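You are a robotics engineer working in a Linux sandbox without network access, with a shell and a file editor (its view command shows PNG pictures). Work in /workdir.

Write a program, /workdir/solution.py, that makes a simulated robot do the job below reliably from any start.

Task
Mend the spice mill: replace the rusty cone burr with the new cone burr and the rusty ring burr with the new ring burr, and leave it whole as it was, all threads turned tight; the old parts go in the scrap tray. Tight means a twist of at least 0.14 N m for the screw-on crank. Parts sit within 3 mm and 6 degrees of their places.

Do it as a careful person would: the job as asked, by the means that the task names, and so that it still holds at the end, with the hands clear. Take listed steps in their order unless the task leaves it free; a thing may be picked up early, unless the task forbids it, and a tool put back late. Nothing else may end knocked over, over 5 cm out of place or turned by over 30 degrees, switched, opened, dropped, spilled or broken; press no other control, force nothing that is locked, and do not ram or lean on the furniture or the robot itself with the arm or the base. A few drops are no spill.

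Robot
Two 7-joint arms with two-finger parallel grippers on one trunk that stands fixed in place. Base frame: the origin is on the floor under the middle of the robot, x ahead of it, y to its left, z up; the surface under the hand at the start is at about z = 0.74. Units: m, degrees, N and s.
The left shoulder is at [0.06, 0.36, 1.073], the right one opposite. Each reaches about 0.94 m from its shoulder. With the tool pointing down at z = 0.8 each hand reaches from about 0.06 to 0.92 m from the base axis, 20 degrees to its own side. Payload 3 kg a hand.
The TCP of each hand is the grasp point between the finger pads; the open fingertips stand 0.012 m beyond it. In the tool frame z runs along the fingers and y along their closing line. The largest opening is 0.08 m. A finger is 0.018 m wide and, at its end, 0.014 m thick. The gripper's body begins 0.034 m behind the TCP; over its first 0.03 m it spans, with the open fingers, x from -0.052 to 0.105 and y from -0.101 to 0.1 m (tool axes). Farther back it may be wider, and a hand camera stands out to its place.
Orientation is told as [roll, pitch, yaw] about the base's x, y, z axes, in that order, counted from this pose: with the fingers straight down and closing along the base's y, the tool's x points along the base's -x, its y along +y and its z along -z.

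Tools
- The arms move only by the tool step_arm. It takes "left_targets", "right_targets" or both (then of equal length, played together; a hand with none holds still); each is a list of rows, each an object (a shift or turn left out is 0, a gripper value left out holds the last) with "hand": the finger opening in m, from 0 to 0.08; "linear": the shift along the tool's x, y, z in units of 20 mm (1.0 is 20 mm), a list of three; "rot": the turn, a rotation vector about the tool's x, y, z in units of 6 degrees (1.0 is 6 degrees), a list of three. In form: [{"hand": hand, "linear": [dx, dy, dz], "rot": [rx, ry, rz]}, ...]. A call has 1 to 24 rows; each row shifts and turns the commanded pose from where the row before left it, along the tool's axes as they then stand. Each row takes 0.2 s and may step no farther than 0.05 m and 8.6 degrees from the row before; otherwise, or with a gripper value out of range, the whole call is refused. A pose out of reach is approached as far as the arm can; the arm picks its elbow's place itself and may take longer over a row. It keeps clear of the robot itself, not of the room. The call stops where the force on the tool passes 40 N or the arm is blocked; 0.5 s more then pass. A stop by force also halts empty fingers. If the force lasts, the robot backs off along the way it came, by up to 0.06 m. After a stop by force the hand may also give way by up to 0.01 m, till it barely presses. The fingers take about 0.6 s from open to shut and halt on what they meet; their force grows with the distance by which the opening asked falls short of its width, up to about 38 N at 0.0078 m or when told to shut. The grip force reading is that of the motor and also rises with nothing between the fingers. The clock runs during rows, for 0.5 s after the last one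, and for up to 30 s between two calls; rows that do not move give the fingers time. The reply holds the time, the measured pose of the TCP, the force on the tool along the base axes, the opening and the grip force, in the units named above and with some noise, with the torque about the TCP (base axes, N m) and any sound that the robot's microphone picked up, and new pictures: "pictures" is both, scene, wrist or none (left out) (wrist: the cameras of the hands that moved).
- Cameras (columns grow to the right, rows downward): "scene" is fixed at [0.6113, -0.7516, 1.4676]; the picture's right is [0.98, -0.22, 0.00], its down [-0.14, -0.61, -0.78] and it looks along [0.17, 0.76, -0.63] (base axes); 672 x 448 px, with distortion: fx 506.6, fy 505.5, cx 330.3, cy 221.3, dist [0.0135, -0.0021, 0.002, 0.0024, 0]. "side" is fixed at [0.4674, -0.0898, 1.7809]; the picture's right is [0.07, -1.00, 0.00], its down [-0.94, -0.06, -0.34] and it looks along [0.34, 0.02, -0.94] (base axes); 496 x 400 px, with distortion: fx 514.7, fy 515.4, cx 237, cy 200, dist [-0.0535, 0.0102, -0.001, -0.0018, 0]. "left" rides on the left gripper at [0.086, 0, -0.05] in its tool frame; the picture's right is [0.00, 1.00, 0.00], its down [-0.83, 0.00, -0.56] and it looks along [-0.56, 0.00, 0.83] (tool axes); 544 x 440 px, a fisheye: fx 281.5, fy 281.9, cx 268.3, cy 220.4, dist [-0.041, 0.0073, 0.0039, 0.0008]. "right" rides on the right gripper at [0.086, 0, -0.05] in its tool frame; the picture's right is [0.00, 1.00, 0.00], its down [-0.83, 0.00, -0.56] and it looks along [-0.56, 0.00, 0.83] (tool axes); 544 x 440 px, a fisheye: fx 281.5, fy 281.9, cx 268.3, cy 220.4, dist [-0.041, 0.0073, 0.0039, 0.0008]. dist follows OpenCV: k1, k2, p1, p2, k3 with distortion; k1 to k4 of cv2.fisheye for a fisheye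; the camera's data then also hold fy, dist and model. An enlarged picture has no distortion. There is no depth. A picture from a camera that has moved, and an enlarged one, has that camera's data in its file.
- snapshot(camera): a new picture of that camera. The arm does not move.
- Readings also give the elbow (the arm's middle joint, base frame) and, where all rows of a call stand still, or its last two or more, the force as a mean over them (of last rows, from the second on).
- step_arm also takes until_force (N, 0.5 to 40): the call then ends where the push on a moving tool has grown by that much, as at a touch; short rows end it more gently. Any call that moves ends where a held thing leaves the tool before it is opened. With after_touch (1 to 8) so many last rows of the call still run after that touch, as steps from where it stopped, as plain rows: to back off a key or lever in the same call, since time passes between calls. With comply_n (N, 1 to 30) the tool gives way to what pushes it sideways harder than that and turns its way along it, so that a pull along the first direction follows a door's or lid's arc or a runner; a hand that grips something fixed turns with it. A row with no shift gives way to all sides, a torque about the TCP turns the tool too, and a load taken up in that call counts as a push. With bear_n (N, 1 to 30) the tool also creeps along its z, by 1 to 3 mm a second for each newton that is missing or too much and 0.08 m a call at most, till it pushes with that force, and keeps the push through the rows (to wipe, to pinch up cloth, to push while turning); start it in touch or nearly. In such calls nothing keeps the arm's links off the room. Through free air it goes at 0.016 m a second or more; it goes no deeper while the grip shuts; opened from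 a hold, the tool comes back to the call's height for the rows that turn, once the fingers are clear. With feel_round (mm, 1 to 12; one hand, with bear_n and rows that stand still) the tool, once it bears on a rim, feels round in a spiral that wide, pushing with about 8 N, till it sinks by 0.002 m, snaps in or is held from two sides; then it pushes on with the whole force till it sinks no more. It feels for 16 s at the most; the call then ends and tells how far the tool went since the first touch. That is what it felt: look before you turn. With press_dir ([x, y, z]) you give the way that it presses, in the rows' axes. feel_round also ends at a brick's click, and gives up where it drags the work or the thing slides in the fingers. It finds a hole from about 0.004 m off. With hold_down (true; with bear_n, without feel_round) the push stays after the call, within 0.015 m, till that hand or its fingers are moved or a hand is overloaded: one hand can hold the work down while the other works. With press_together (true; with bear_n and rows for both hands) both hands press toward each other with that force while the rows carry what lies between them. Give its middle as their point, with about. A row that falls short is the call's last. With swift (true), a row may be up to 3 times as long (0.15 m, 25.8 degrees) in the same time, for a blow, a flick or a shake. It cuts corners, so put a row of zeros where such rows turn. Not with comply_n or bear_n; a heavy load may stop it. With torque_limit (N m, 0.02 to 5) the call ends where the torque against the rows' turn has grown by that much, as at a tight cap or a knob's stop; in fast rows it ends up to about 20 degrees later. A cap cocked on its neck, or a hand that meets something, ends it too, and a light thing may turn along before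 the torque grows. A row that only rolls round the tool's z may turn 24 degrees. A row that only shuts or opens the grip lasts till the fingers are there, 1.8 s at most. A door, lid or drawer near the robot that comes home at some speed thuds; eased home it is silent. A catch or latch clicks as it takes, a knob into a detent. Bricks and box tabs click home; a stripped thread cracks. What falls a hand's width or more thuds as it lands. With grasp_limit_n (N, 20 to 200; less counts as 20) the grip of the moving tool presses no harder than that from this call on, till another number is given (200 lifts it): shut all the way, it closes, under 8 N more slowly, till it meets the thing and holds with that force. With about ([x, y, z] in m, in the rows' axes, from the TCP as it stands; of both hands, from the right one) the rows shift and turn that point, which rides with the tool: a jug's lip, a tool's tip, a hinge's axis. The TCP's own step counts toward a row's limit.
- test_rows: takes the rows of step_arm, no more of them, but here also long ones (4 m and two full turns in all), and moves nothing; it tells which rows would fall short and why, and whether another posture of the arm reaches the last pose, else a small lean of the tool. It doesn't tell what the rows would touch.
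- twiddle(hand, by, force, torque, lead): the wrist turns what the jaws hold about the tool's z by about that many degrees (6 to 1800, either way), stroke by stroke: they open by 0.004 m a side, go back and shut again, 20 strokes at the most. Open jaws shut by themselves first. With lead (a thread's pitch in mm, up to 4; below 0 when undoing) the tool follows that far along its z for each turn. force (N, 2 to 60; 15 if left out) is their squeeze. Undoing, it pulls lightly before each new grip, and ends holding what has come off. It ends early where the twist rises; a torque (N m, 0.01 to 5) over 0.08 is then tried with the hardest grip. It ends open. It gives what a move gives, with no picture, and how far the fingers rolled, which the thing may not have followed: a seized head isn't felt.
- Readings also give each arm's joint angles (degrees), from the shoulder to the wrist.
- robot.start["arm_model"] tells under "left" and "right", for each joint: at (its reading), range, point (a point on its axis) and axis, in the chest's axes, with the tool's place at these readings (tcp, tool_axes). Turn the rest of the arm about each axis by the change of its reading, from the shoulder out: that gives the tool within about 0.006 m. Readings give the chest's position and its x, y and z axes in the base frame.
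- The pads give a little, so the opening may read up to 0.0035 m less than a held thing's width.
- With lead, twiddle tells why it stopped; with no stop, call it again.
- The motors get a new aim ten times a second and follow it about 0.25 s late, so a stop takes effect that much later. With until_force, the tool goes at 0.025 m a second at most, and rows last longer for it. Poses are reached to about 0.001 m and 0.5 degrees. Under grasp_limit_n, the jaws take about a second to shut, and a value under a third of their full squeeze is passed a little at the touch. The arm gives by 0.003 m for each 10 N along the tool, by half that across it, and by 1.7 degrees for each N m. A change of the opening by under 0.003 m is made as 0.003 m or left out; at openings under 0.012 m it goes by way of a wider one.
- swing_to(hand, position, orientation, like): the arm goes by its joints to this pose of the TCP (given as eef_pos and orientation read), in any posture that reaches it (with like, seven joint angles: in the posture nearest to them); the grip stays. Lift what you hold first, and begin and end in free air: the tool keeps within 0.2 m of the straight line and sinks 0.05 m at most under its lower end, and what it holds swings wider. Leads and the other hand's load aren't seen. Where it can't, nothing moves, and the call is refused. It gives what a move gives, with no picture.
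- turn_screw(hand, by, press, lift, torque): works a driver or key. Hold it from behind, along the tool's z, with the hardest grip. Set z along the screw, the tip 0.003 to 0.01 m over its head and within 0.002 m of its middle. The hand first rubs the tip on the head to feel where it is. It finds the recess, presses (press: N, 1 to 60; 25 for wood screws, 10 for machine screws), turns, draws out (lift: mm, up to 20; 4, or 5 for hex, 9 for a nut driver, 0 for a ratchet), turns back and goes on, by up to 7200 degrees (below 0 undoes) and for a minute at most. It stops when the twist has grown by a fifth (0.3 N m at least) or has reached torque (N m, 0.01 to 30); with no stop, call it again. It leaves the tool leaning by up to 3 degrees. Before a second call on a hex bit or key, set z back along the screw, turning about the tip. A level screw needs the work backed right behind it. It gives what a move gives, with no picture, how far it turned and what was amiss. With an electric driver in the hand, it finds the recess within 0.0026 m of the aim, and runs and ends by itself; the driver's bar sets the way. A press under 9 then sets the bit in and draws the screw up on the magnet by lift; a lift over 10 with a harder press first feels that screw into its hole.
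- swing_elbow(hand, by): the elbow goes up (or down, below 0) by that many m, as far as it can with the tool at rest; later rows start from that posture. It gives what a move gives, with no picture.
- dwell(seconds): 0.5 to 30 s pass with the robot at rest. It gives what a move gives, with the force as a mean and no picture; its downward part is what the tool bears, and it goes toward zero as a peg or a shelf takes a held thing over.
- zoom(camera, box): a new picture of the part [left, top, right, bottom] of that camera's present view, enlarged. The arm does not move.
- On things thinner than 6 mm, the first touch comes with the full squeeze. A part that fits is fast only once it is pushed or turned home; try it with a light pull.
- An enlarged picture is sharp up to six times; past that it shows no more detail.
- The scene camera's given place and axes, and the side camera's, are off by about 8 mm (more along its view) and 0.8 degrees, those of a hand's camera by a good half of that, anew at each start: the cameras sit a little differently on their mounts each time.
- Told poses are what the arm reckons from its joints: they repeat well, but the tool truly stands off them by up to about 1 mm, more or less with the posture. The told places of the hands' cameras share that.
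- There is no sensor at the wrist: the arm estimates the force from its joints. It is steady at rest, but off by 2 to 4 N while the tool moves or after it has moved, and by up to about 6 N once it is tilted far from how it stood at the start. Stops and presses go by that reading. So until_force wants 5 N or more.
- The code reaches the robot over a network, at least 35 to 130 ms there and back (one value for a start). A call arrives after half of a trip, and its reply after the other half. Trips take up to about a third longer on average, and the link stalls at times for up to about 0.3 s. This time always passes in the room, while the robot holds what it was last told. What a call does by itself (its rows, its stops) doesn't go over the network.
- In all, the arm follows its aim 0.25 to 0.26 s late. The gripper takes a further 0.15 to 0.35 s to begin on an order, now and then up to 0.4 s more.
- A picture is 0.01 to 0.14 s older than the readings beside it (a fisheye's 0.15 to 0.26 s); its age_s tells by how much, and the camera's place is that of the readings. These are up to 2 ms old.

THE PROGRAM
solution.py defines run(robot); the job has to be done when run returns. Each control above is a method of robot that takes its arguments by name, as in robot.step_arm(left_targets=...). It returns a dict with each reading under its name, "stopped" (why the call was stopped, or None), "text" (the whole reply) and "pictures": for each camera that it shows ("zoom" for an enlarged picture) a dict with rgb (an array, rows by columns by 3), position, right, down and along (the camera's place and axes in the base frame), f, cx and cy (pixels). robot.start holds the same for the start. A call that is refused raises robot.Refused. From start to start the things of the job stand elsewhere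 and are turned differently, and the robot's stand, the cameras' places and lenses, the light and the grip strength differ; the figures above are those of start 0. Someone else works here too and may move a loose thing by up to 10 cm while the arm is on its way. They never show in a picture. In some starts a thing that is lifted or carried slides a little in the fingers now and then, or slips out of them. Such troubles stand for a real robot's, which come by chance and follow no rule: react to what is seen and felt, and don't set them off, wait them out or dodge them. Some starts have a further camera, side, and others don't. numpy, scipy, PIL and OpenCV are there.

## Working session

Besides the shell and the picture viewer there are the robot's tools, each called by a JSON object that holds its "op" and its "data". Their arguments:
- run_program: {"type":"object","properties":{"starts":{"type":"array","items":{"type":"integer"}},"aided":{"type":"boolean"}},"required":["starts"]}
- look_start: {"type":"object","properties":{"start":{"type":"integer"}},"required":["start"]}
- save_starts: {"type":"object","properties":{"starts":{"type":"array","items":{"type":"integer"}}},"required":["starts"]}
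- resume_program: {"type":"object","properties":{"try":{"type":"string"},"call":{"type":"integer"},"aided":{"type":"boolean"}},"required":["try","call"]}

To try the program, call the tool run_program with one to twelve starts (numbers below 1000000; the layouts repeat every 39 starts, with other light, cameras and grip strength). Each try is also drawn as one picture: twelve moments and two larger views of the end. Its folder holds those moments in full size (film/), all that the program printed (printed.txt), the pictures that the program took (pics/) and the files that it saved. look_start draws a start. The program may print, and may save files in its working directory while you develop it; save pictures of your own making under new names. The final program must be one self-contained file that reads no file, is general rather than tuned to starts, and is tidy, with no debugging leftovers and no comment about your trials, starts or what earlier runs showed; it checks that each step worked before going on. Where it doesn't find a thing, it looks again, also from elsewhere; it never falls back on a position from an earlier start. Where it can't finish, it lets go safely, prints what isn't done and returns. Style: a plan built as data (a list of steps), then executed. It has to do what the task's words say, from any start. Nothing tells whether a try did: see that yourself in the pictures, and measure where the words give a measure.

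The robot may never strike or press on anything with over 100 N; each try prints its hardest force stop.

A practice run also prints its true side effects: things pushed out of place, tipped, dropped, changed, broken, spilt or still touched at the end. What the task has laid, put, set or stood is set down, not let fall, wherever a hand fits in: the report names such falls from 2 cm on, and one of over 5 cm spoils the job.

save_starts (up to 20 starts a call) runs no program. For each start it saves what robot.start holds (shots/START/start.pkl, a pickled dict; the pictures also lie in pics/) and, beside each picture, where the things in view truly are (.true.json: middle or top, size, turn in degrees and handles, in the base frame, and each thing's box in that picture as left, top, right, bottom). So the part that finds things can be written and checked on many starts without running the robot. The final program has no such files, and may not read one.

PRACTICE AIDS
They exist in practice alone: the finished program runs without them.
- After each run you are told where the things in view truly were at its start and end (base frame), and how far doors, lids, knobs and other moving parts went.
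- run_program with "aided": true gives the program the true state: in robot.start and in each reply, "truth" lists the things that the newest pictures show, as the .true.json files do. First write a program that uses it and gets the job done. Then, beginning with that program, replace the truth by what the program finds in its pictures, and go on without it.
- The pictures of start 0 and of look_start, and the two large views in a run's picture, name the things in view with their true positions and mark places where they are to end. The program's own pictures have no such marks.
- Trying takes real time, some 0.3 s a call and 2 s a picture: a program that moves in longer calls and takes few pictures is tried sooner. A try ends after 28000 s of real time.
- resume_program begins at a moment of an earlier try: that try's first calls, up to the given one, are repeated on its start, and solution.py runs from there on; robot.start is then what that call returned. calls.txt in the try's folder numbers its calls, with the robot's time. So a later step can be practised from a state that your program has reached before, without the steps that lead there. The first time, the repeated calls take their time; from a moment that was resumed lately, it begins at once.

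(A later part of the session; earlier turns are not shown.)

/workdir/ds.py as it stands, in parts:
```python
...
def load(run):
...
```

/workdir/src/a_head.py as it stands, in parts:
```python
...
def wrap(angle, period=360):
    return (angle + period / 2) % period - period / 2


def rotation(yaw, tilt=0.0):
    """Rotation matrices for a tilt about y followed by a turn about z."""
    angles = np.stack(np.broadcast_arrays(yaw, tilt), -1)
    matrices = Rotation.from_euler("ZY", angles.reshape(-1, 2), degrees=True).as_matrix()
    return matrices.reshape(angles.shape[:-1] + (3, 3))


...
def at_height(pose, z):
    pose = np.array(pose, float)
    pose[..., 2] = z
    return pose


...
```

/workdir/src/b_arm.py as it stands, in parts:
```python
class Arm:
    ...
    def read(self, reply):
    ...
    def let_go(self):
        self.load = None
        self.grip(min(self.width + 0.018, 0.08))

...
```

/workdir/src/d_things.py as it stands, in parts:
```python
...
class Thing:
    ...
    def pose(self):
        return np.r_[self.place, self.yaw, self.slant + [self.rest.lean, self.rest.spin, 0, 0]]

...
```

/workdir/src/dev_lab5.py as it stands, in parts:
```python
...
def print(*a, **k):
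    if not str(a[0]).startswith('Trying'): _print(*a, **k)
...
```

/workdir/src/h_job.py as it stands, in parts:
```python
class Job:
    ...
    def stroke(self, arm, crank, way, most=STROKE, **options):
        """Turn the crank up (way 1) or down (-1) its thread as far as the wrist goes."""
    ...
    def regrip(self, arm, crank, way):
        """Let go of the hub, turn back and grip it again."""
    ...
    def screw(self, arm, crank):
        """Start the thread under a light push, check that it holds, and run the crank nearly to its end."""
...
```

```bash
cd /workdir; for s in 30 31 35 38 32; do echo "== $s"; python3 - <<E
calls=[l.split() for l in open('runs/058_start$s/calls.txt') if l[0].isdigit()]
t=[i for i,c in enumerate(calls) if c[3]=='test_rows'][-1]
print(' '.join(f"{c[0]}:{c[3][0] if c[3]!='step_arm' else ''}{float(c[1])-float(p[1]):.1f}" for p,c in zip(calls[t-1:],calls[t:t+34])), len(calls))
E
done; sed -n 250,345p src/h_job.py; sed -n 1,60p src/dev.py
```

```text
== 30
363:t0.1 364:4.4 365:z0.0 366:z2.0 367:1.7 368:1.2 369:z0.0 370:1.3 371:1.2 372:1.8 373:1.0 374:7.3 375:3.4 376:1.8 377:2.6 378:1.2 379:1.7 380:2.7 381:1.4 382:1.0 383:1.2 384:1.5 385:2.7 386:1.2 387:1.2 388:1.2 389:1.5 390:2.6 391:1.6 392:2.5 393:1.2 394:1.2 395:1.1 396:1.6 467
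== 31
438:t0.2 439:3.1 440:z0.1 441:z2.2 442:1.8 443:1.2 444:1.3 445:z0.2 446:1.4 447:1.2 448:1.3 449:1.6 450:1.1 451:17.3 452:2.8 453:1.8 454:2.7 455:1.3 456:2.1 457:3.5 458:1.6 459:2.7 460:1.3 461:1.3 462:1.2 463:1.7 464:2.6 465:1.4 466:1.1 467:1.3 468:1.6 469:2.6 470:1.3 471:1.3 613
== 35
372:t0.1 373:4.2 374:z0.1 375:z2.0 376:1.7 377:z0.1 378:1.3 379:1.6 380:0.9 381:5.0 382:2.9 383:2.4 384:3.0 385:1.2 386:1.2 387:1.1 388:1.6 389:3.0 390:1.4 391:0.9 392:1.2 393:1.4 394:2.9 395:1.2 396:1.6 397:3.0 398:2.0 399:2.9 400:1.2 401:1.6 402:3.3 403:1.6 404:3.0 405:1.2 471
== 38
462:t0.1 463:4.7 464:z0.0 465:z2.1 466:1.7 467:z0.1 468:1.3 469:1.6 470:1.0 471:6.1 472:2.5 473:1.6 474:3.0 475:1.2 476:1.2 477:1.2 478:1.6 479:3.0 480:1.6 481:3.0 482:1.2 483:1.6 484:3.0 485:1.6 486:0.9 487:1.2 488:1.5 489:2.9 490:1.2 491:1.2 492:1.2 493:1.6 494:3.0 495:1.8 571
== 32
378:t0.2 379:4.2 380:z0.2 381:z2.1 382:1.7 383:z0.2 384:1.4 385:1.7 386:1.0 387:2.1 388:1.5 389:2.6 390:1.3 391:1.2 392:1.7 393:3.0 394:1.4 395:2.8 396:1.2 397:1.2 398:1.3 399:1.6 400:2.7 401:1.6 402:1.0 403:1.3 404:2.0 405:2.7 406:1.2 407:1.2 408:1.3 409:1.8 410:2.7 411:2.0 480
        arm.let_go()
        arm.through(at_height(arm.pose, arm.pose[2] + 0.045))
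        if part.fallen():
            arm.grip(0.08)
            part.seen = False
        return self.eyes.sight(arm, part) if part.seen else 0

    def lower(self, arm, part, goal, spot, target):
        """Bring the foot of the held part down on a spot, by sight and then by touch."""
        for above in (0.02, 0.006):
            if not self.eyes.in_hand(arm, part) and goal == "mill":
                raise Trouble(f"the {part.name} sits askew in the hand")
            target[:3] = spot - tool_axes(target) @ part.offset
            arm.settle(at_height(target, min(target[2] + above + (part.entry if goal == "mill" else 0.01), TRAVEL)))
            self.check_grip(arm, part)
        rest = target[2]
        arm.probe(at_height(target, rest - (0.005 if goal == "mill" else 0.012)), 0.003)
        log("touch", (arm.pose[2] - rest) * 1000)
        if goal == "mill" and arm.pose[2] > rest + 0.002:
            arm.feel()
            log("feel", (arm.pose[2] - rest) * 1000, (arm.pose - target)[:2] * 1000)
        self.check_grip(arm, part)
        if abs(arm.pose[2] - rest) > (0.003 if goal == "mill" else 0.012):
            raise Trouble(f"the {part.name} does not go down on the {goal}")

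    def stroke(self, arm, crank, way, most=STROKE, **options):
        """Turn the crank up (way 1) or down (-1) its thread as far as the wrist goes."""
        before = arm.pose[3]
        angle = min((arm.roll_room()[way > 0] - 15) // 30 * 30, STROKE, most)
        if angle > 0:
            arm.roll(way * angle, **options)
        crank.wound -= (arm.pose[3] - before) / 360
        crank.seat = crank.place[2] = HUB + PITCH * np.clip(TURNS - crank.wound, 0, TURNS)
        log("stroke", crank.wound, arm.pose)

    def regrip(self, arm, crank, way):
        """Let go of the hub, turn back and grip it again."""
        angle = -way * min((arm.roll_room()[way < 0] - 15) // 30 * 30, STROKE)
        pose = np.array([*crank.point(crank.hold), arm.pose[3] + angle, 0])
        arm.grip(crank.opening)
        if angle:
            arm.roll(angle)
        arm.settle(pose)
        arm.grip(0)
        self.check_grip(arm, crank)

    def comes_off(self, arm):
        """Try the crank with a light pull; it stays in the hand, raised if it is free."""
        pose = arm.pose
        held = arm.probe(at_height(pose, pose[2] + 0.006), 0.002)
        log("pull", held, (arm.pose[2] - pose[2]) * 1000)
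        if held:
            arm.through(pose)
        return not held

    def unscrew(self, arm, crank):
        while crank.wound > -TURNS:
            self.stroke(arm, crank, 1, lead=PITCH)
            if crank.wound < 1 and self.comes_off(arm):
                crank.wound, crank.seat = 0, HUB + PITCH * TURNS
                return
            self.regrip(arm, crank, 1)
        raise Trouble("the crank does not come off")

    def screw(self, arm, crank):
        """Start the thread under a light push, check that it holds, and run the crank nearly to its end."""
        caught, end = False, TURNS - 0.1
        self.stroke(arm, crank, -1, bear_n=4)
        for _ in range(4 * TURNS):
            self.regrip(arm, crank, -1)
            self.stroke(arm, crank, -1, 360 * (end - crank.wound), lead=PITCH, torque_limit=TWIST)
            if crank.wound > end - 0.05:
                return
            if crank.wound > 1.2 and not caught:
                caught = not self.comes_off(arm)
                if not caught:
                    crank.wound, crank.seat = 0, HUB + PITCH * TURNS
                    crank.where, arm.load = "hand", crank
                    raise Trouble("the thread did not catch")
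        raise Trouble("the crank jams on its thread")

    def tighten(self, arm, crank):
        """Turn on bit by bit with the hardest grip, until the crank is seen to stay behind the hand."""
        self.release(arm, crank)
        for _ in range(20):
            before = crank.yaw
            self.regrip(arm, crank, -1)
            self.stroke(arm, crank, -1, 30, lead=PITCH, per_row=3, torque_limit=TWIST)
            crank.place = at_height(self.mill.place, crank.seat)
            off = self.release(arm, crank)
            log("tighten", wrap(crank.yaw - before), wrap(crank.yaw - self.mill.yaw - crank.built))
            if abs(wrap(crank.yaw - before)) < 4:
                return off
        raise Trouble("the crank does not get tight")




np.set_printoptions(precision=3, suppress=True, linewidth=200)
NAMES = {"mill": "spice mill", "tray": "scrap", "crank": "screw-on crank", "hopper": "hopper", "rusty ring": "rusty ring burr",
         "rusty cone": "rusty cone burr", "new ring": "new ring burr", "new cone": "new cone burr"}
class D: t = 0; calls = 0; fresh = {}
def log(*a):
    with open('log.txt', 'a') as f: print(f"[{D.t:.0f} #{D.calls}]", *[round(float(x), 2) if isinstance(x, (float, np.floating)) else x for x in a], file=f)
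class Spy:
    def __init__(s, robot):
        s.robot = robot; s.start = robot.start; s.Refused = robot.Refused; s.note(robot.start)
    def note(s, r):
        D.t = r.get('time', D.t)
        if 'truth' in r and r.get('pictures'): D.fresh = {t['name']: t for t in r['truth']}
        return r
    def __getattr__(s, name):
        def call(**k):
            r = s.note(getattr(s.robot, name)(**k)); D.calls += name != 'test_rows'
            if r.get('stopped') and 'as much as was asked' not in r['stopped'] and 'torque grew' not in r['stopped']: log('STOP', name, r['stopped'][:90])
            if 'heard' in r.get('text', ''): log('HEARD', r['text'][r['text'].find('heard'):].split('\n')[0])
            return r
        return call
def truth(thing, pose):
    t = D.fresh.get(NAMES[thing.name])
    if t is None: return ()
    if thing.name == 'tray': return 'err', (pose[:2] - t['top'][:2]) * 1e3
    c = np.array(t['centre']); yaw = t['yaw']
    if thing.name == 'mill': c = c - rotation(yaw) @ [0, -0.003, 0]
    if thing.name == 'crank': c = c - rotation(yaw + 90) @ [0.0305, 0, 0]
    if t['tilt'] > 12: return 'truth', t['centre'], t['tilt'], yaw
    return 'err', (pose[:3] - [*c[:2], t['foot_top_z'][0]]) * 1e3, 'tilt', t['tilt']
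_run = run
def run(robot):
    _run(Spy(robot))
```

{"op": "save_starts", "data": {"starts": [30,31,35,38]}}

```text
shots/30: start.pkl, pics/000_scene.true.json, pics/000_right.true.json, pics/000_left.true.json, pics/000_side.true.json
shots/31: start.pkl, pics/000_scene.true.json, pics/000_right.true.json, pics/000_left.true.json, pics/000_side.true.json
shots/35: start.pkl, pics/000_scene.true.json, pics/000_right.true.json, pics/000_left.true.json, pics/000_side.true.json
shots/38: start.pkl, pics/000_scene.true.json, pics/000_right.true.json, pics/000_left.true.json, pics/000_side.true.json
```

```bash
cd /workdir; cat > src/x_rock.py <<'E'
MODE = 'rock'
def run(robot):
    import pickle, glob
    now = robot.start
    first = min((pickle.load(open(f'/workdir/shots/{s}/start.pkl', 'rb')) for s in (START,)), key=id)
    class R:
        start = first
        Refused = robot.Refused
        def __getattr__(s, n): return getattr(robot, n)
    job = Job(R())
    now = robot.step_arm(left_targets=[{}], right_targets=[{}])
    for a in job.arms: a.read(now)
    arm = min(job.arms, key=lambda a: a.pose[2])
    def tr():
        r = robot.zoom(camera=arm.hand, box=[100, 60, 450, 380]); d = {t['name'][:6]: t for t in r['truth']}
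        c = np.array(d['screw-']['centre']) - rotation(d['screw-']['yaw'] + 90) @ [0.0305, 0, 0]; h = np.array(d['hopper']['centre'])
        tr.axis = h
        return round(wrap(d['screw-']['yaw'] - d['hopper']['yaw'], 180), 1), d['screw-']['foot_top_z'][0], d['screw-']['tilt'], (c - h)[:2] * 1e3, arm.pose[2:4]
    print('on', tr())
    crank = job.things['crank']; crank.place = at_height(tr.axis, HUB + PITCH * TURNS); crank.seat = crank.place[2]; crank.wound = 0
    job.stroke(arm, crank, -1, 90, bear_n=4); print('in', tr())
    job.stroke(arm, crank, 1, 360 * crank.wound, bear_n=4); print('back', tr())
    job.screw(arm, crank)
    for _ in range(4):
        job.regrip(arm, crank, -1); job.stroke(arm, crank, -1, 30, lead=PITCH, per_row=3, torque_limit=TWIST); arm.let_go(); print(tr()[:2], end=' ')
START = 30
E
./mk x_rock.py
```

```text
1481 ../solution.py
```

```bash
cd /workdir && ls && cat mk && cat src/x_rock.py && ls src
```

```text
__pycache__
ba1.pkl
ba1.py
build.sh
devlib.py
drops.py
ds.py
e1.py
e2.py
e3.py
e4.py
e5.py
e6.py
e7.py
e8.py
ed.py
ev.sh
final_v1.py
final_v2.py
final_v3.py
final_v4.py
kin0.py
lg.sh
m1.png
m2.png
m_186.png
m_203.png
map1.py
mk
mkfinal.py
mont.py
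mounts.pkl
old
pics
pk.py
rel.py
runs
shots
shw.py
solution.py
src
src_aided_bak
src_v1_bak
src_v2_bak
src_v3_bak
src_v4_bak
src_v5_bak
src_v6_bak
src_v7_bak
src_v8_bak
start0
stub.py
t_42.py
t_78.py
t_88.py
t_90.py
t_96.py
t_cal.py
t_cand.py
t_cover.py
t_far.py
t_fp.py
t_full.py
t_hand.py
t_hand2.py
t_hop.py
t_leaf.py
t_lie.py
t_look.py
t_map.py
t_mill.py
t_ov.py
t_park.py
t_perch.py
t_perch2.py
t_perch3.py
t_plan.py
t_prof.py
t_prof2.py
t_prop.py
t_red.py
t_scan.py
t_shots.py
t_sight.py
t_sus.py
t_sus2.py
t_true.py
t_up.py
t_upcone.py
t_upplan.py
t_yaw.py
t_yaw2.py
true.pkl
vis0.py
vt.py
x_catch.py
./build.sh a_head.py b_arm.py c_view.py d_shapes.py d_things.py e_room.py f_eyes.py g_plan.py h_job.py dev.py "$@"
MODE = 'rock'
def run(robot):
    import pickle, glob
    now = robot.start
    first = min((pickle.load(open(f'/workdir/shots/{s}/start.pkl', 'rb')) for s in (START,)), key=id)
    class R:
        start = first
        Refused = robot.Refused
        def __getattr__(s, n): return getattr(robot, n)
    job = Job(R())
    now = robot.step_arm(left_targets=[{}], right_targets=[{}])
    for a in job.arms: a.read(now)
    arm = min(job.arms, key=lambda a: a.pose[2])
    def tr():
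        r = robot.zoom(camera=arm.hand, box=[100, 60, 450, 380]); d = {t['name'][:6]: t for t in r['truth']}
        c = np.array(d['screw-']['centre']) - rotation(d['screw-']['yaw'] + 90) @ [0.0305, 0, 0]; h = np.array(d['hopper']['centre'])
        tr.axis = h
        return round(wrap(d['screw-']['yaw'] - d['hopper']['yaw'], 180), 1), d['screw-']['foot_top_z'][0], d['screw-']['tilt'], (c - h)[:2] * 1e3, arm.pose[2:4]
    print('on', tr())
    crank = job.things['crank']; crank.place = at_height(tr.axis, HUB + PITCH * TURNS); crank.seat = crank.place[2]; crank.wound = 0
    job.stroke(arm, crank, -1, 90, bear_n=4); print('in', tr())
    job.stroke(arm, crank, 1, 360 * crank.wound, bear_n=4); print('back', tr())
    job.screw(arm, crank)
    for _ in range(4):
        job.regrip(arm, crank, -1); job.stroke(arm, crank, -1, 30, lead=PITCH, per_row=3, torque_limit=TWIST); arm.let_go(); print(tr()[:2], end=' ')
START = 30
a_head.py
b_arm.py
c_view.py
d_shapes.py
d_things.py
dev.py
dev_aided.py
dev_drop.py
dev_lab.py
dev_lab2.py
dev_lab3.py
dev_lab4.py
dev_lab5.py
dev_resume.py
e_room.py
f_eyes.py
g_plan.py
h_job.py
x_catch.py
x_rock.py
x_tight.py
x_undo.py
```

```bash
cd /workdir && cat src/h_job.py
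```

```text
class Job:
    """The steps of the plan."""

    def __init__(self, robot):
        self.robot = robot
        self.arms = [Arm(robot, "right"), Arm(robot, "left")]
        self.things = make_things()
        self.mill = self.things["mill"]
        self.table = TableMap()
        self.eyes = Eyes(self.things, self.table)
        self.planner = Planner(robot, self.arms, self.things, self.table)

    def survey(self):
        for arm, (_, pose) in zip(self.arms, LOOKOUTS):
            arm.through(np.array(pose, float))
        for arm in self.arms:
            self.table.add(arm.snapshot())

    def find(self, *names):
        """Search for each thing from one place after another, until a likeness is good enough."""
        for thing in map(self.things.get, names):
            thing.astray = thing.loose and thing.place is not None
            found, enough = [], SURE if thing.astray else FOUND
            for arm in self.lookouts(thing):
                found += self.eyes.search(arm, thing)
                if any(likeness.trust > enough for likeness in found):
                    break
                enough = max(enough - 0.025, FOUND)
            if not found:
                raise Hopeless(f"the {thing.name} is not to be found")
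            _, thing.where, thing.rest, pose = max(found, key=lambda likeness: likeness.trust)
            self.eyes.note(thing, pose)
            thing.doubts.append(pose)
            log("found", thing.name, thing.where, _, pose, *truth(thing, pose))

    def find_lost(self):
        self.find(*[thing.name for thing in self.things.values() if not thing.seen])

    def lookouts(self, thing):
        """Bring a camera to one place after another, beginning with where a thing last was."""
        places = LOOKOUTS
        if thing.place is not None:
            places = sorted(LOOKOUTS, key=lambda place: apart(place[1], thing.place))
            arm = min(self.arms, key=lambda arm: apart(arm.pose, thing.place))
            for turn, tilt in (0, 0), (90, 25):
                pose = self.planner.viewpoint(arm, thing.place, turn, tilt, TRAVEL + 0.03)
                if pose is not None:
                    arm.travel(pose)
                    yield arm
        for hand, pose in places:
            arm, pose = self.arms[hand == "left"], np.array(pose, float)
            if np.abs(arm.pose - pose)[:3].max() > 0.01:
                pose = self.planner.choose(arm, pose[None], 1.0)
                if pose is None:
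                    continue
                arm.travel(pose)
            yield arm

    def calibrate(self, hand):
        """Calibrate a hand camera on the hopper's rim, then note how the parts are turned on the mill."""
        arm = self.arms[hand == "left"]
        for _ in range(3):
            with suppress(Trouble):
                self.eyes.calibrate(arm, self.rim_sightings(arm))
                self.eyes.sight(arm, self.mill)
                for part in self.things["hopper"], self.things["crank"]:
                    self.eyes.sight(arm, part)
                    part.built = part.yaw - self.mill.yaw
                return
            self.find("mill")
        raise Hopeless(f"the {hand} camera cannot be calibrated")

    def rim_sightings(self, arm):
        sightings = []
        for view in CALIBRATION_VIEWS:
            pose = self.planner.viewpoint(arm, self.things["hopper"].point(RIM_HEIGHT), *view)
            if pose is not None:
                arm.travel(pose)
                sightings += filter(None, [self.eyes.rim(arm)])
        return sightings

    def move(self, name, goal, tidy=True):
        """Bring a part to its goal, by way of the table if need be, and start afresh after each mishap."""
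        part, arm, nudged, crowded, patience = self.things[name], None, False, False, 36 if tidy else 16
        part.goal = goal
        while patience > 0:
            patience -= 1
            try:
                if arm:
                    self.clear_hand(arm, part)
                self.find_lost()
                if tidy and crowded:
                    crowded = False
                    self.make_room(part)
                    continue
                standing = part.astray and not part.fallen() and part.place[2] < TRAY_FLOOR
                if part.where == goal == "table" and standing:
                    part.astray, part.doubts = False, []
                    return
                if part.where == goal == "tray" and patience < 10:
                    print(f"The {name} could not be taken up and set down again; it is left as it lies in the tray.")
                    return
                stop = "table"
                if part.where != "hand":
                    arm, grip, grasp, stop = self.planner.transfer(part)
                    log("transfer", name, arm.hand, grasp, grip.righting, grip.worth, stop)
                    self.pick(arm, part, grip, grasp)
                if self.put(arm, part, stop) and stop == goal:
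                    return
            except (Trouble, self.robot.Refused) as trouble:
                print(f"Trying again: {trouble}.")
                log("TROUBLE", trouble)
                blocked, nudged = isinstance(trouble, Blocked), isinstance(trouble, Moved) and not nudged
                if blocked:
                    part.margin, patience = max(part.margin - 0.004, -0.006), patience - 2
                    part.seen = not (part.fallen() and part.where == "table")
                elif part.where in ("table", "tray") and not nudged:
                    part.seen = False
                crowded = blocked or len(part.doubts) > 1
        raise Hopeless(f"the {name} did not get to the {goal}")

    def make_room(self, part):
        """Move the neighbours of a part that cannot be taken aside, and roll it away from the tray's walls."""
        near = 0.065 if part.where == "tray" else 0.1
        for other in self.things.values():
            if other.loose and other is not part and other.where != "mill" and apart(other.place, part.place) < near:
                self.move(other.name, other.where, tidy=False)
                if part.fallen():
                    part.disturb()
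        self.find_lost()
        to_wall = min(block_gap(at_height(part.point(0.008), TABLE), *wall) for wall in self.things["tray"].blocks())
        if part.where == "tray" and part.fallen() and to_wall < part.radius + 0.01:
            self.roll_inward(part)

    def roll_inward(self, part):
        """Roll a lying part towards the middle of the tray, under the tips of the shut fingers."""
        tray, thickest, across = self.things["tray"], part.point(0.008), rotation(part.yaw)[:, 1]
        across *= np.sign(across @ (tray.place - thickest))
        poses = np.array([[*thickest + (part.radius + FINGERTIPS) * UP, yaw, 0] for yaw in ANY_TURN])
        for arm in sorted(self.arms, key=lambda arm: apart(arm.shoulder, thickest)):
            pose = self.planner.choose(arm, poses, 1.0, Errand(part, 0))
            if pose is not None:
                arm.travel(at_height(pose, TRAVEL))
                arm.grip(0)
                arm.through(at_height(pose, pose[2] + 0.025))
                if arm.probe(at_height(pose, pose[2] - 0.01), 0.002):
                    arm.probe(arm.pose + [*0.03 * across, 0, 0], 0.003, 2 * TOUCH)
                log("TROUBLE rolled", pose, arm.pose)
                arm.rise()
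                arm.grip(0.08)
                part.disturb()
                tray.disturb()
                return

    def withdraw(self):
        """Set down whatever is still held, and take the hands away."""
        for arm in self.arms:
            if arm.load:
                with suppress(Trouble):
                    self.put(arm, arm.load, "table")
            if arm.load and arm.load.held_by(arm):
                arm.probe(at_height(arm.pose, TABLE + FINGERTIPS))
            arm.let_go()
            arm.go_home()

    def clear_hand(self, arm, part):
        """Rise with the part if it is still held, else with open fingers."""
        arm.rest()
        if arm.load and not part.held_by(arm):
            part.where, part.place, part.seen = "table", at_height(arm.pose[:3], TABLE), False
        if part.where != "hand":
            arm.let_go()
            if part.where != "mill" and apart(self.things["tray"].place, part.place) < 0.15:
                self.things["tray"].disturb()
        arm.rise()

    def check_grip(self, arm, part):
        if not part.held_by(arm):
            raise Trouble(f"the {part.name} is not in the {arm.hand} hand")

    def pick(self, arm, part, grip, grasp):
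        """Correct the grasp by sight on the way down, grip, free the part if it is on the mill, and lift it."""
        turn = grasp[3] - part.yaw
        part.tried.append(grasp[3:].copy())
        back = -tool_axes(grasp)[:, 2] if part.fallen() else UP
        arm.travel(at_height(grasp, TRAVEL))
        arm.grip(grip.opening)
        for thing, away in (self.mill if part.where == "mill" else part, 0.045), (part, 0.025):
            if self.eyes.sight(arm, thing) > 0.012:
                raise Moved(f"the {thing.name} has been moved")
            grasp[:3] = part.grasps(grip)[0, :3]
            grasp[3] += wrap(part.yaw + turn - grasp[3], part.period or 360)
            arm.settle(grasp + [*away * back, 0, 0])
        if not arm.probe(grasp):
            arm.settle(grasp)
        elif not part.fallen() or np.linalg.norm((arm.pose - grasp)[:3]) > 0.016:
            raise Trouble(f"the hand met something on its way to the {part.name}")
        arm.grip(0)
        self.check_grip(arm, part)
        part.turn = 0 if grip.righting > 0 else turn
        part.offset = tool_axes(grasp).T @ (part.place - grasp[:3])
        part.astray, part.doubts, part.tried = False, [], []
        part.upright = part.righted(grip, grasp[4])
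        if part.fallen() and not grip.righting:
            part.cramped.append(part.place)
        if (part.name, part.where) == ("crank", "mill"):
            self.unscrew(arm, part)
        if part.where == "mill":
            if arm.probe(at_height(arm.pose, part.seat + part.hold + part.entry + 0.006), force=2 * TOUCH):
                raise Trouble(f"the {part.name} does not come off")
        part.where, arm.load = "hand", part
        arm.rise()
        self.check_grip(arm, part)

    def put(self, arm, part, goal):
        """Carry the part to its goal, set it down and let go; tells whether it is seen to sit right."""
        target = self.planner.choose(arm, *self.planner.places(arm, part, goal, part.upright, [part.turn]))
        log("put", part.name, goal, target)
        if target is None:
            raise Trouble(f"the {arm.hand} arm cannot put the {part.name} down")
        spot = target[:3] - part.hold * UP
        arm.travel(at_height(target, TRAVEL))
        self.check_grip(arm, part)
        if goal != "table":
            before = self.things[goal].place
            if self.eyes.sight(arm, self.things[goal]) > 0.012:
                raise Moved(f"the {goal} has been moved")
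            spot += self.things[goal].place - before
        if part.fallen():
            arm.through(at_height(target, TABLE + 0.09))
            arm.probe(at_height(target, TABLE + FINGERTIPS), 0.003)
        else:
            self.lower(arm, part, goal, spot, target)
        part.where, part.place, part.yaw, arm.load = goal, spot, arm.pose[3] - part.turn, None
        part.margin = MARGIN
        if (part.name, goal) == ("crank", "mill"):
            self.screw(arm, part)
            off = self.tighten(arm, part)
        else:
            off = self.release(arm, part)
        askew = wrap(part.yaw - self.mill.yaw - part.built, 180) if part.name == "hopper" else 0
        log("settled", off * 1e3, askew)
        arm.rise()
        return part.seen and (goal != "mill" or (off < 0.004 and abs(askew) < 4))

    def release(self, arm, part):
        """Let go of a part and look at it from above; gives how far it is from where it was set."""
        arm.let_go()
        arm.through(at_height(arm.pose, arm.pose[2] + 0.045))
        if part.fallen():
            arm.grip(0.08)
            part.seen = False
        return self.eyes.sight(arm, part) if part.seen else 0

    def lower(self, arm, part, goal, spot, target):
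        """Bring the foot of the held part down on a spot, by sight and then by touch."""
        for above in (0.02, 0.006):
            if not self.eyes.in_hand(arm, part) and goal == "mill":
                raise Trouble(f"the {part.name} sits askew in the hand")
            target[:3] = spot - tool_axes(target) @ part.offset
            arm.settle(at_height(target, min(target[2] + above + (part.entry if goal == "mill" else 0.01), TRAVEL)))
            self.check_grip(arm, part)
        rest = target[2]
        arm.probe(at_height(target, rest - (0.005 if goal == "mill" else 0.012)), 0.003)
        log("touch", (arm.pose[2] - rest) * 1000)
        if goal == "mill" and arm.pose[2] > rest + 0.002:
            arm.feel()
            log("feel", (arm.pose[2] - rest) * 1000, (arm.pose - target)[:2] * 1000)
        self.check_grip(arm, part)
        if abs(arm.pose[2] - rest) > (0.003 if goal == "mill" else 0.012):
            raise Trouble(f"the {part.name} does not go down on the {goal}")

    def stroke(self, arm, crank, way, most=STROKE, **options):
        """Turn the crank up (way 1) or down (-1) its thread as far as the wrist goes."""
        before = arm.pose[3]
        angle = min((arm.roll_room()[way > 0] - 15) // 30 * 30, STROKE, most)
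        if angle > 0:
            arm.roll(way * angle, **options)
        crank.wound -= (arm.pose[3] - before) / 360
        crank.seat = crank.place[2] = HUB + PITCH * np.clip(TURNS - crank.wound, 0, TURNS)
        log("stroke", crank.wound, arm.pose)

    def regrip(self, arm, crank, way):
        """Let go of the hub, turn back and grip it again."""
        angle = -way * min((arm.roll_room()[way < 0] - 15) // 30 * 30, STROKE)
        pose = np.array([*crank.point(crank.hold), arm.pose[3] + angle, 0])
        arm.grip(crank.opening)
        if angle:
            arm.roll(angle)
        arm.settle(pose)
        arm.grip(0)
        self.check_grip(arm, crank)

    def comes_off(self, arm):
        """Try the crank with a light pull; it stays in the hand, raised if it is free."""
        pose = arm.pose
        held = arm.probe(at_height(pose, pose[2] + 0.006), 0.002)
        log("pull", held, (arm.pose[2] - pose[2]) * 1000)
        if held:
            arm.through(pose)
        return not held

    def unscrew(self, arm, crank):
        while crank.wound > -TURNS:
            self.stroke(arm, crank, 1, lead=PITCH)
            if crank.wound < 1 and self.comes_off(arm):
                crank.wound, crank.seat = 0, HUB + PITCH * TURNS
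                return
            self.regrip(arm, crank, 1)
        raise Trouble("the crank does not come off")

    def screw(self, arm, crank):
        """Start the thread under a light push, check that it holds, and run the crank nearly to its end."""
        caught, end = False, TURNS - 0.1
        self.stroke(arm, crank, -1, bear_n=4)
        for _ in range(4 * TURNS):
            self.regrip(arm, crank, -1)
            self.stroke(arm, crank, -1, 360 * (end - crank.wound), lead=PITCH, torque_limit=TWIST)
            if crank.wound > end - 0.05:
                return
            if crank.wound > 1.2 and not caught:
                caught = not self.comes_off(arm)
                if not caught:
                    crank.wound, crank.seat = 0, HUB + PITCH * TURNS
                    crank.where, arm.load = "hand", crank
                    raise Trouble("the thread did not catch")
        raise Trouble("the crank jams on its thread")

    def tighten(self, arm, crank):
        """Turn on bit by bit with the hardest grip, until the crank is seen to stay behind the hand."""
        self.release(arm, crank)
        for _ in range(20):
            before = crank.yaw
            self.regrip(arm, crank, -1)
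            self.stroke(arm, crank, -1, 30, lead=PITCH, per_row=3, torque_limit=TWIST)
            crank.place = at_height(self.mill.place, crank.seat)
            off = self.release(arm, crank)
            log("tighten", wrap(crank.yaw - before), wrap(crank.yaw - self.mill.yaw - crank.built))
            if abs(wrap(crank.yaw - before)) < 4:
                return off
        raise Trouble("the crank does not get tight")


def run(robot):
    job = Job(robot)
    for index, (action, *arguments) in enumerate(PLAN):
        try:
            getattr(job, action)(*arguments)
        except Exception as trouble:    # whatever the cause, nothing may stay in the hands
            print(f"Stopped: {trouble}. Not done:", *PLAN[index:], sep="\n")
            log("STOPPED", __import__("traceback").format_exc())
            try:
                job.withdraw()
            except (Trouble, robot.Refused) as further:
                print(f"The hands could not be taken away: {further}.")
            return
    print("The mill is mended.")
```

```bash
cd /workdir && ./mk x_rock.py && tail -25 solution.py && sed -n 365,385p runs/058_start30/calls.txt 2>/dev/null | cut -c1-200; ls runs | tail -20
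```

```text
1481 ../solution.py
def run(robot):
    import pickle, glob
    now = robot.start
    first = min((pickle.load(open(f'/workdir/shots/{s}/start.pkl', 'rb')) for s in (START,)), key=id)
    class R:
        start = first
        Refused = robot.Refused
        def __getattr__(s, n): return getattr(robot, n)
    job = Job(R())
    now = robot.step_arm(left_targets=[{}], right_targets=[{}])
    for a in job.arms: a.read(now)
    arm = min(job.arms, key=lambda a: a.pose[2])
    def tr():
        r = robot.zoom(camera=arm.hand, box=[100, 60, 450, 380]); d = {t['name'][:6]: t for t in r['truth']}
        c = np.array(d['screw-']['centre']) - rotation(d['screw-']['yaw'] + 90) @ [0.0305, 0, 0]; h = np.array(d['hopper']['centre'])
        tr.axis = h
        return round(wrap(d['screw-']['yaw'] - d['hopper']['yaw'], 180), 1), d['screw-']['foot_top_z'][0], d['screw-']['tilt'], (c - h)[:2] * 1e3, arm.pose[2:4]
    print('on', tr())
    crank = job.things['crank']; crank.place = at_height(tr.axis, HUB + PITCH * TURNS); crank.seat = crank.place[2]; crank.wound = 0
    job.stroke(arm, crank, -1, 90, bear_n=4); print('in', tr())
    job.stroke(arm, crank, 1, 360 * crank.wound, bear_n=4); print('back', tr())
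    job.screw(arm, crank)
    for _ in range(4):
        job.regrip(arm, crank, -1); job.stroke(arm, crank, -1, 30, lead=PITCH, per_row=3, torque_limit=TWIST); arm.let_go(); print(tr()[:2], end=' ')
START = 30
365 534.5 s zoom
366 536.5 s zoom
367 538.2 s step_arm
368 539.4 s step_arm
369 539.4 s zoom
370 540.7 s step_arm
371 541.9 s step_arm
372 543.7 s step_arm
373 544.7 s step_arm
374 552.0 s step_arm
375 555.4 s step_arm
376 557.2 s step_arm
377 559.8 s step_arm
378 561.0 s step_arm
379 562.7 s step_arm
380 565.4 s step_arm
381 566.8 s step_arm
382 567.8 s step_arm
383 569.0 s step_arm
384 570.5 s step_arm
385 573.2 s step_arm
048_start15
048_start29
050_start29
051_start29
052_start29
053_start29
054_start29
055_start29
056_start29
057_start29
058_start107
058_start30
058_start31
058_start32
058_start33
058_start34
058_start35
058_start36
058_start37
058_start38
```

{"op": "resume_program", "data": {"try": "058_start30", "call": 374, "aided": true}}

```text
start 30: the program ran to its end; ended at 696 s after 92 calls; force stops 0; side effects: none; picture: runs/060_start30/film.png
truly, at the start (base frame, m): spice mill middle [0.763, -0.082, 0.824], turned -153.0 degrees; new cone burr middle [0.592, -0.18, 0.761], turned 157.0 degrees; new ring burr middle [0.738, -0.248, 0.752], turned 116.0 degrees; hopper middle [0.765, -0.085, 0.865], turned -153.0 degrees; screw-on crank middle [0.779, -0.112, 0.915], turned -153.0 degrees; rusty cone burr middle [0.765, -0.085, 0.849], turned -153.0 degrees; rusty ring burr middle [0.765, -0.085, 0.84], turned -153.0 degrees; scrap top [0.725, 0.17, 0.744], turned -90.0 degrees
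truly, at the end (base frame, m): spice mill middle [0.763, -0.082, 0.824], turned -153.0 degrees; new cone burr middle [0.765, -0.085, 0.849], turned 167.0 degrees; new ring burr middle [0.764, -0.086, 0.84], turned 117.0 degrees; hopper middle [0.764, -0.085, 0.865], turned -153.0 degrees; screw-on crank middle [0.77, -0.115, 0.915], turned -169.0 degrees; rusty cone burr middle [0.677, 0.143, 0.765], turned -27.0 degrees; rusty ring burr middle [0.725, 0.188, 0.756], turned -143.0 degrees; scrap top [0.725, 0.17, 0.744], turned -90.0 degrees; scrap tray middle [0.725, 0.17, 0.752], turned -90.0 degrees; leaflet middle [1.092, -0.171, 0.873], turned -94.0 degrees
on (0.0, 0.904, 0, array([1.153, 0.176]), array([   0.922, -167.4  ]))
in (-90.0, 0.904, 0, array([ 1.176, -0.153]), array([   0.922, -257.7  ]))
back (0.0, 0.904, 0, array([1.153, 1.176]), array([   0.922, -167.3  ]))
(5.0, 0.897) (-16.0, 0.896) (-16.0, 0.896) (-16.0, 0.896)
```

```bash
cd /workdir && cat src/x_catch.py && cat src/b_arm.py && grep -n "PITCH\|TURNS\|^HUB\|^STROKE\|^TWIST\|^TOUCH" src/a_head.py
```

```text
MODE = '@@'
def run(robot):
    import pickle
    class R:
        start = pickle.load(open('/workdir/shots/46/start.pkl', 'rb'))
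        Refused = robot.Refused
        def __getattr__(s, n): return getattr(robot, n)
    job = Job(R()); arm = job.arms[0]; arm.pose[3] = 212; arm.read(robot.start)
    crank = job.things['crank']; crank.place = np.array([0.7337, -0.0654, HUB + PITCH * TURNS]); crank.seat = crank.place[2]; crank.wound = 0
    def tr():
        r = robot.zoom(camera='right', box=[150, 100, 400, 350]); d = {t['name'][:6]: t for t in r['truth']}
        return wrap(d['screw-']['yaw'] - d['spice ']['yaw']), d['screw-']['foot_top_z'], d['screw-']['tilt']
    print(tr())
    if MODE == 'slow':
        arm.play([{}] * 5, bear_n=4); arm.roll(-30, per_row=3, bear_n=4); crank.wound = 30 / 360
    if MODE == 'off':
        p = arm.pose.copy(); arm.through(p + [0, 0, 0.006, 0, 0]); arm.through(p + [0, 0, 0.006, -60, 0])
        arm.probe(p + [0, 0, -0.004, -60, 0], 0.003); arm.play([{}] * 5, bear_n=4); print(arm.pose, tr())
    job.screw(arm, crank)
    arm.let_go(); print(crank.wound, tr())


class Arm:
    """Readings, kinematics and motions of one arm."""

    def __init__(self, robot, hand):
        self.robot, self.hand = robot, hand
        self.side = 1 if hand == "left" else -1
        self.model = {key: np.array(value) for key, value in robot.start["arm_model"][hand].items()}
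        self.chest = np.array(robot.start["chest position"])
        self.shoulder = self.chest + self.model["point"][0]
        self.mount = np.zeros(6)
        self.pose, self.load = np.zeros(5), None
        self.read(robot.start)
        self.first_view, self.first_pose = View(self, robot.start["pictures"][hand]), (self.pose[:3], self.axes)
        self.home = np.array([0.44, 0.4 * self.side, TRAVEL + 0.1, 0, 0])
        joints = self.joints[None]
        for pose in between(self.pose, self.home, 0.01):
            joints = self.follow(joints, pose[None])[0]
        self.home_joints = joints[0]

    def read(self, reply):
        value = lambda name: np.array(reply[f"{self.hand}_{name}"], float)
        turned = Rotation.from_euler("xyz", value("orientation"), degrees=True)
        yaw, tilt, _ = turned.as_euler("ZYX", degrees=True)
        self.axes = turned.as_matrix() * [-1, 1, -1]
        self.pose = np.array([*value("eef_pos") + PAD * self.axes[:, 2],
                              self.pose[3] + wrap(yaw - self.pose[3]), tilt])
        self.joints = value("joint angles")
        self.width = float(value("gripper_width"))

    def chain(self, joints):
        """Pad position, tool axes, and each joint's point and axis, for many postures at once."""
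        model = self.model
        turn, shift = np.tile(np.eye(3), (len(joints), 1, 1)), self.chest
        points, axes = [], []
        for angle, point, axis in zip(np.radians(joints - model["at"]).T, model["point"], model["axis"]):
            points.append(shift + turn @ point)
            axes.append(turn @ axis)
            turn = turn @ Rotation.from_rotvec(np.outer(angle, axis)).as_matrix()
            shift = points[-1] - turn @ point
        tool = turn @ model["tool_axes"].T
        return shift + turn @ model["tcp"] + PAD * tool[..., 2], tool, np.stack(points, 1), np.stack(axes, 1)

    def follow(self, joints, poses):
        """Postures for poses near those of the given ones, and the degrees that their joints have to spare."""
        low, high = self.model["range"].T.copy()
        low[3] = 30     # the elbow is stretched here
        wanted = tool_axes(poses)
        damping = np.diag([1e-4, 1e-4, 2e-3, 1e-4, 1e-4, 1e-4, 1e-4])
        for _ in range(3):
            place, tool, points, axes = self.chain(joints)
            turn = Rotation.from_matrix(wanted @ tool.swapaxes(1, 2)).as_rotvec()
            error = np.hstack([poses[:, :3] - place, 0.3 * turn])
            slopes = np.concatenate([np.cross(axes, place[:, None] - points), 0.3 * axes], 2)
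            pull = slopes @ error[..., None]
            pull[:, 2, 0] -= 2e-4 * np.radians(joints[:, 2])
            change = np.linalg.solve(slopes @ slopes.swapaxes(1, 2) + damping, pull)[..., 0]
            joints = np.clip(joints + np.degrees(change).clip(-15, 15), low, high)
        spare = np.minimum(joints - low, high - joints).min(1)
        return joints, np.where(np.linalg.norm(error, axis=1) < 0.004, spare, -1.0)

    def rows(self, poses):
        """The rows that lead from the present pose through the given ones."""
        rows, place, axes = [], self.pose[:3] - PAD * self.axes[:, 2], self.axes
        for pose in poses:
            next_axes = tool_axes(pose)
            next_place = pose[:3] - PAD * next_axes[:, 2]
            turn = Rotation.from_matrix(axes.T @ next_axes).as_rotvec(degrees=True)
            rows.append({"linear": (axes.T @ (next_place - place) / 0.02).tolist(), "rot": (turn / 6).tolist()})
            place, axes = next_place, next_axes
        return rows

    def play(self, rows, yaw=None, **options):
        """Play rows that end at the given yaw; gives the reason for a stop, or None."""
        before = self.pose[3], self.joints[6]
        reply = self.robot.step_arm(**{f"{self.hand}_targets": rows}, **options)
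        self.read(reply)
        if yaw is None or reply["stopped"]:
            yaw = before[0] + self.side * (self.joints[6] - before[1])
        self.pose[3] = yaw + wrap(self.pose[3] - yaw)
        return reply["stopped"]

    def through(self, *ends):
        """Move through free air along straight lines, and come to rest."""
        poses = [self.pose]
        for end in ends:
            poses += between(poses[-1], end, *((0.025, 6) if self.load else (0.04, 7.5)))
        poses = poses[1:] + poses[-1:] * 2
        rows = self.rows(poses)
        for first in range(0, len(rows), 24):
            stop = self.play(rows[first:first + 24], poses[first:first + 24][-1][3])
            if stop:
                raise Trouble(f"the {self.hand} arm was stopped: {stop}")

    def settle(self, pose):
        """Move to a pose nearby and correct what is left over."""
        for _ in range(3):
            self.through(pose)
            if np.linalg.norm(self.pose[:3] - pose[:3]) < 0.0005:
                return
        if np.linalg.norm(self.pose[:3] - pose[:3]) > 0.003:
            raise Trouble(f"the {self.hand} hand does not reach its place")

    def travel(self, pose):
        """Rise, then cross the table to a pose that is high enough."""
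        self.through(at_height(self.pose, max(self.pose[2], TRAVEL)), pose)

    def go_home(self):
        """Rise, draw back until there is a way to swing into the resting posture, and swing."""
        for _ in range(6):
            if np.abs(self.joints - self.home_joints).max() < 10:
                return
            self.rise()
            self.play(self.rows(between(self.pose, self.pose + (self.home - self.pose) * [0.3, 0.3, 0.7, 0.3, 0.3])))
            with suppress(self.robot.Refused):
                reply = self.robot.swing_to(hand=self.hand, position=(self.home[:3] + PAD * UP).tolist(),
                                            orientation=[0, 0, 0], like=self.home_joints.tolist())
                self.pose[3] = 0
                self.read(reply)
                if not reply["stopped"]:
                    return
        if apart(self.pose, self.home) > 0.1:
            raise Trouble(f"the {self.hand} arm cannot get out of the way")

    def probe(self, pose, step=0.005, force=TOUCH):
        """Move slowly to a pose; tells whether a touch ended it early."""
        while np.linalg.norm(pose[:3] - self.pose[:3]) > 0.0015:
            poses = between(self.pose, pose, step)
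            if self.play(self.rows(poses[:24]), until_force=force):
                self.rest()
                return True
            if len(poses) <= 24:
                break
        return False

    def rise(self):
        self.through(at_height(self.pose, max(self.pose[2], TRAVEL)))

    def feel(self):
        """Bear down and feel round for the hole that the held part belongs in."""
        self.play([{}] * 3, bear_n=8, feel_round=5, press_dir=(self.axes.T @ -UP).tolist())

    def rest(self):
        self.play([{}] * 2)

    def grip(self, width):
        for _ in range(3):
            if not self.play([{"hand": width}, {}, {}]):
                return

    def let_go(self):
        self.load = None
        self.grip(min(self.width + 0.018, 0.08))

    def roll(self, angle, lead=0.0, per_row=24, **options):
        """Turn the upright hand, anticlockwise from above, rising by lead with each turn."""
        count = int(np.ceil(abs(angle) / per_row))
        row = {"rot": [0, 0, -angle / count / 6], "linear": [0, 0, -lead * angle / 360 / count / 0.02]}
        return self.play([row] * count, self.pose[3] + angle, **options)

    def roll_room(self):
        """How far the upright hand can still turn clockwise and anticlockwise."""
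        return np.abs(np.sort(self.side * (self.model["range"][6] - self.joints[6]))).tolist()

    def snapshot(self):
        return View(self, self.robot.snapshot(camera=self.hand)["pictures"][self.hand])

    def pixels(self, pose, points):
        """Where points would lie in the camera's picture with the hand at a pose."""
        place, axes = self.first_pose
        return self.first_view.project(place + (points - pose[:3]) @ tool_axes(pose) @ axes.T)

    def shows(self, pose, point, margin=0.2):
        return self.first_view.within(self.pixels(pose, point), margin)

    def look(self, point, radius):
        """An enlarged picture of the ball of that radius round a point."""
        pixels = self.pixels(self.pose, point + radius * np.vstack([np.eye(3), -np.eye(3), grid(*[[-0.57, 0.57]] * 3)]))
        size = self.first_view.size
        low = np.clip(pixels.min(0), 20, size - 60)
        box = [int(edge) for edge in (*low, *np.clip(pixels.max(0), low + 40, size - 20))]
        return View(self, self.robot.zoom(camera=self.hand, box=box)["pictures"]["zoom"])
37:HUB = TABLE + 0.156         # top of the hopper's hub, where the tight crank sits
41:PITCH, TURNS = 0.00125, 6   # of the crank's thread
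42:TWIST = 0.45                # most that the crank is twisted with, in N m; the fingers slip at about as much
43:STROKE = 270                # a whole number of the flutes in the crank's hub
45:TOUCH = 7                   # force that counts as a touch, in N
```

```bash
cd /workdir && ls runs/058_start30 runs/060_start30 runs/045_start* | head -60; cat lg.sh ev.sh; grep -n "crank" src/d_things.py src/g_plan.py src/f_eyes.py
```

```text
runs/045_start20:
calls.txt
film
film.png
pics
printed.txt
solution.py

runs/045_start21:
calls.txt
film
film.png
pics
printed.txt
solution.py

runs/045_start22:
calls.txt
film
film.png
pics
printed.txt
solution.py

runs/045_start23:
calls.txt
film
film.png
pics
printed.txt
solution.py

runs/045_start24:
calls.txt
film
film.png
pics
printed.txt
solution.py

runs/045_start25:
calls.txt
film
film.png
pics
printed.txt
solution.py

runs/045_start26:
calls.txt
film
film.png
pics
printed.txt
solution.py

runs/045_start27:
calls.txt
film
film.png
#!/bin/bash
# lg.sh run from to : compact log
grep -v "^\[[0-9]* #[0-9]*\] \(red\|rim\|stroke\|inhand\|touch\|settled\|calibrate\|pull\)" runs/$1/log.txt | sed 's/  */ /g; s/\[ /[/g; s/ \]/]/g' | awk -v a=${2:-0} -v b=${3:-99999} '{t=substr($1,2)+0} t>=a && t<=b' | cut -c1-${4:-170}
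#!/bin/bash
./lg.sh "$1" "$2" "$3" 400 | grep "=====\|DROP\|TROUBLE\|STOP\|transfer\|LAB\|found" | sed 's/ 0\. 0\. 0\. 0\.\]/]/; s/\(\.[0-9]\)[0-9][0-9]\( \|\]\)/\1\2/4g' | cut -c1-${4:-170} | awk '{k=$0; sub(/^\[[^]]*\] /,"",k); if (k==p) n++; else {if(n) print "   x" n+1; n=0; print}; p=k}'
src/d_things.py:80:        if self.name == "crank":
src/d_things.py:134:    crank = dict(rounds=rounds, details=details, radius=0.078, height=0.038, period=360, seat=HUB, entry=0.005,
src/d_things.py:155:        Thing("crank", "mill", **crank), Thing("hopper", "mill", **hopper),
src/g_plan.py:122:        roll = -150 if (part.name, goal) == ("crank", "mill") else 0
src/f_eyes.py:99:            covered = self.things["hopper"] in self.mounted() and thing.name == "crank"
```

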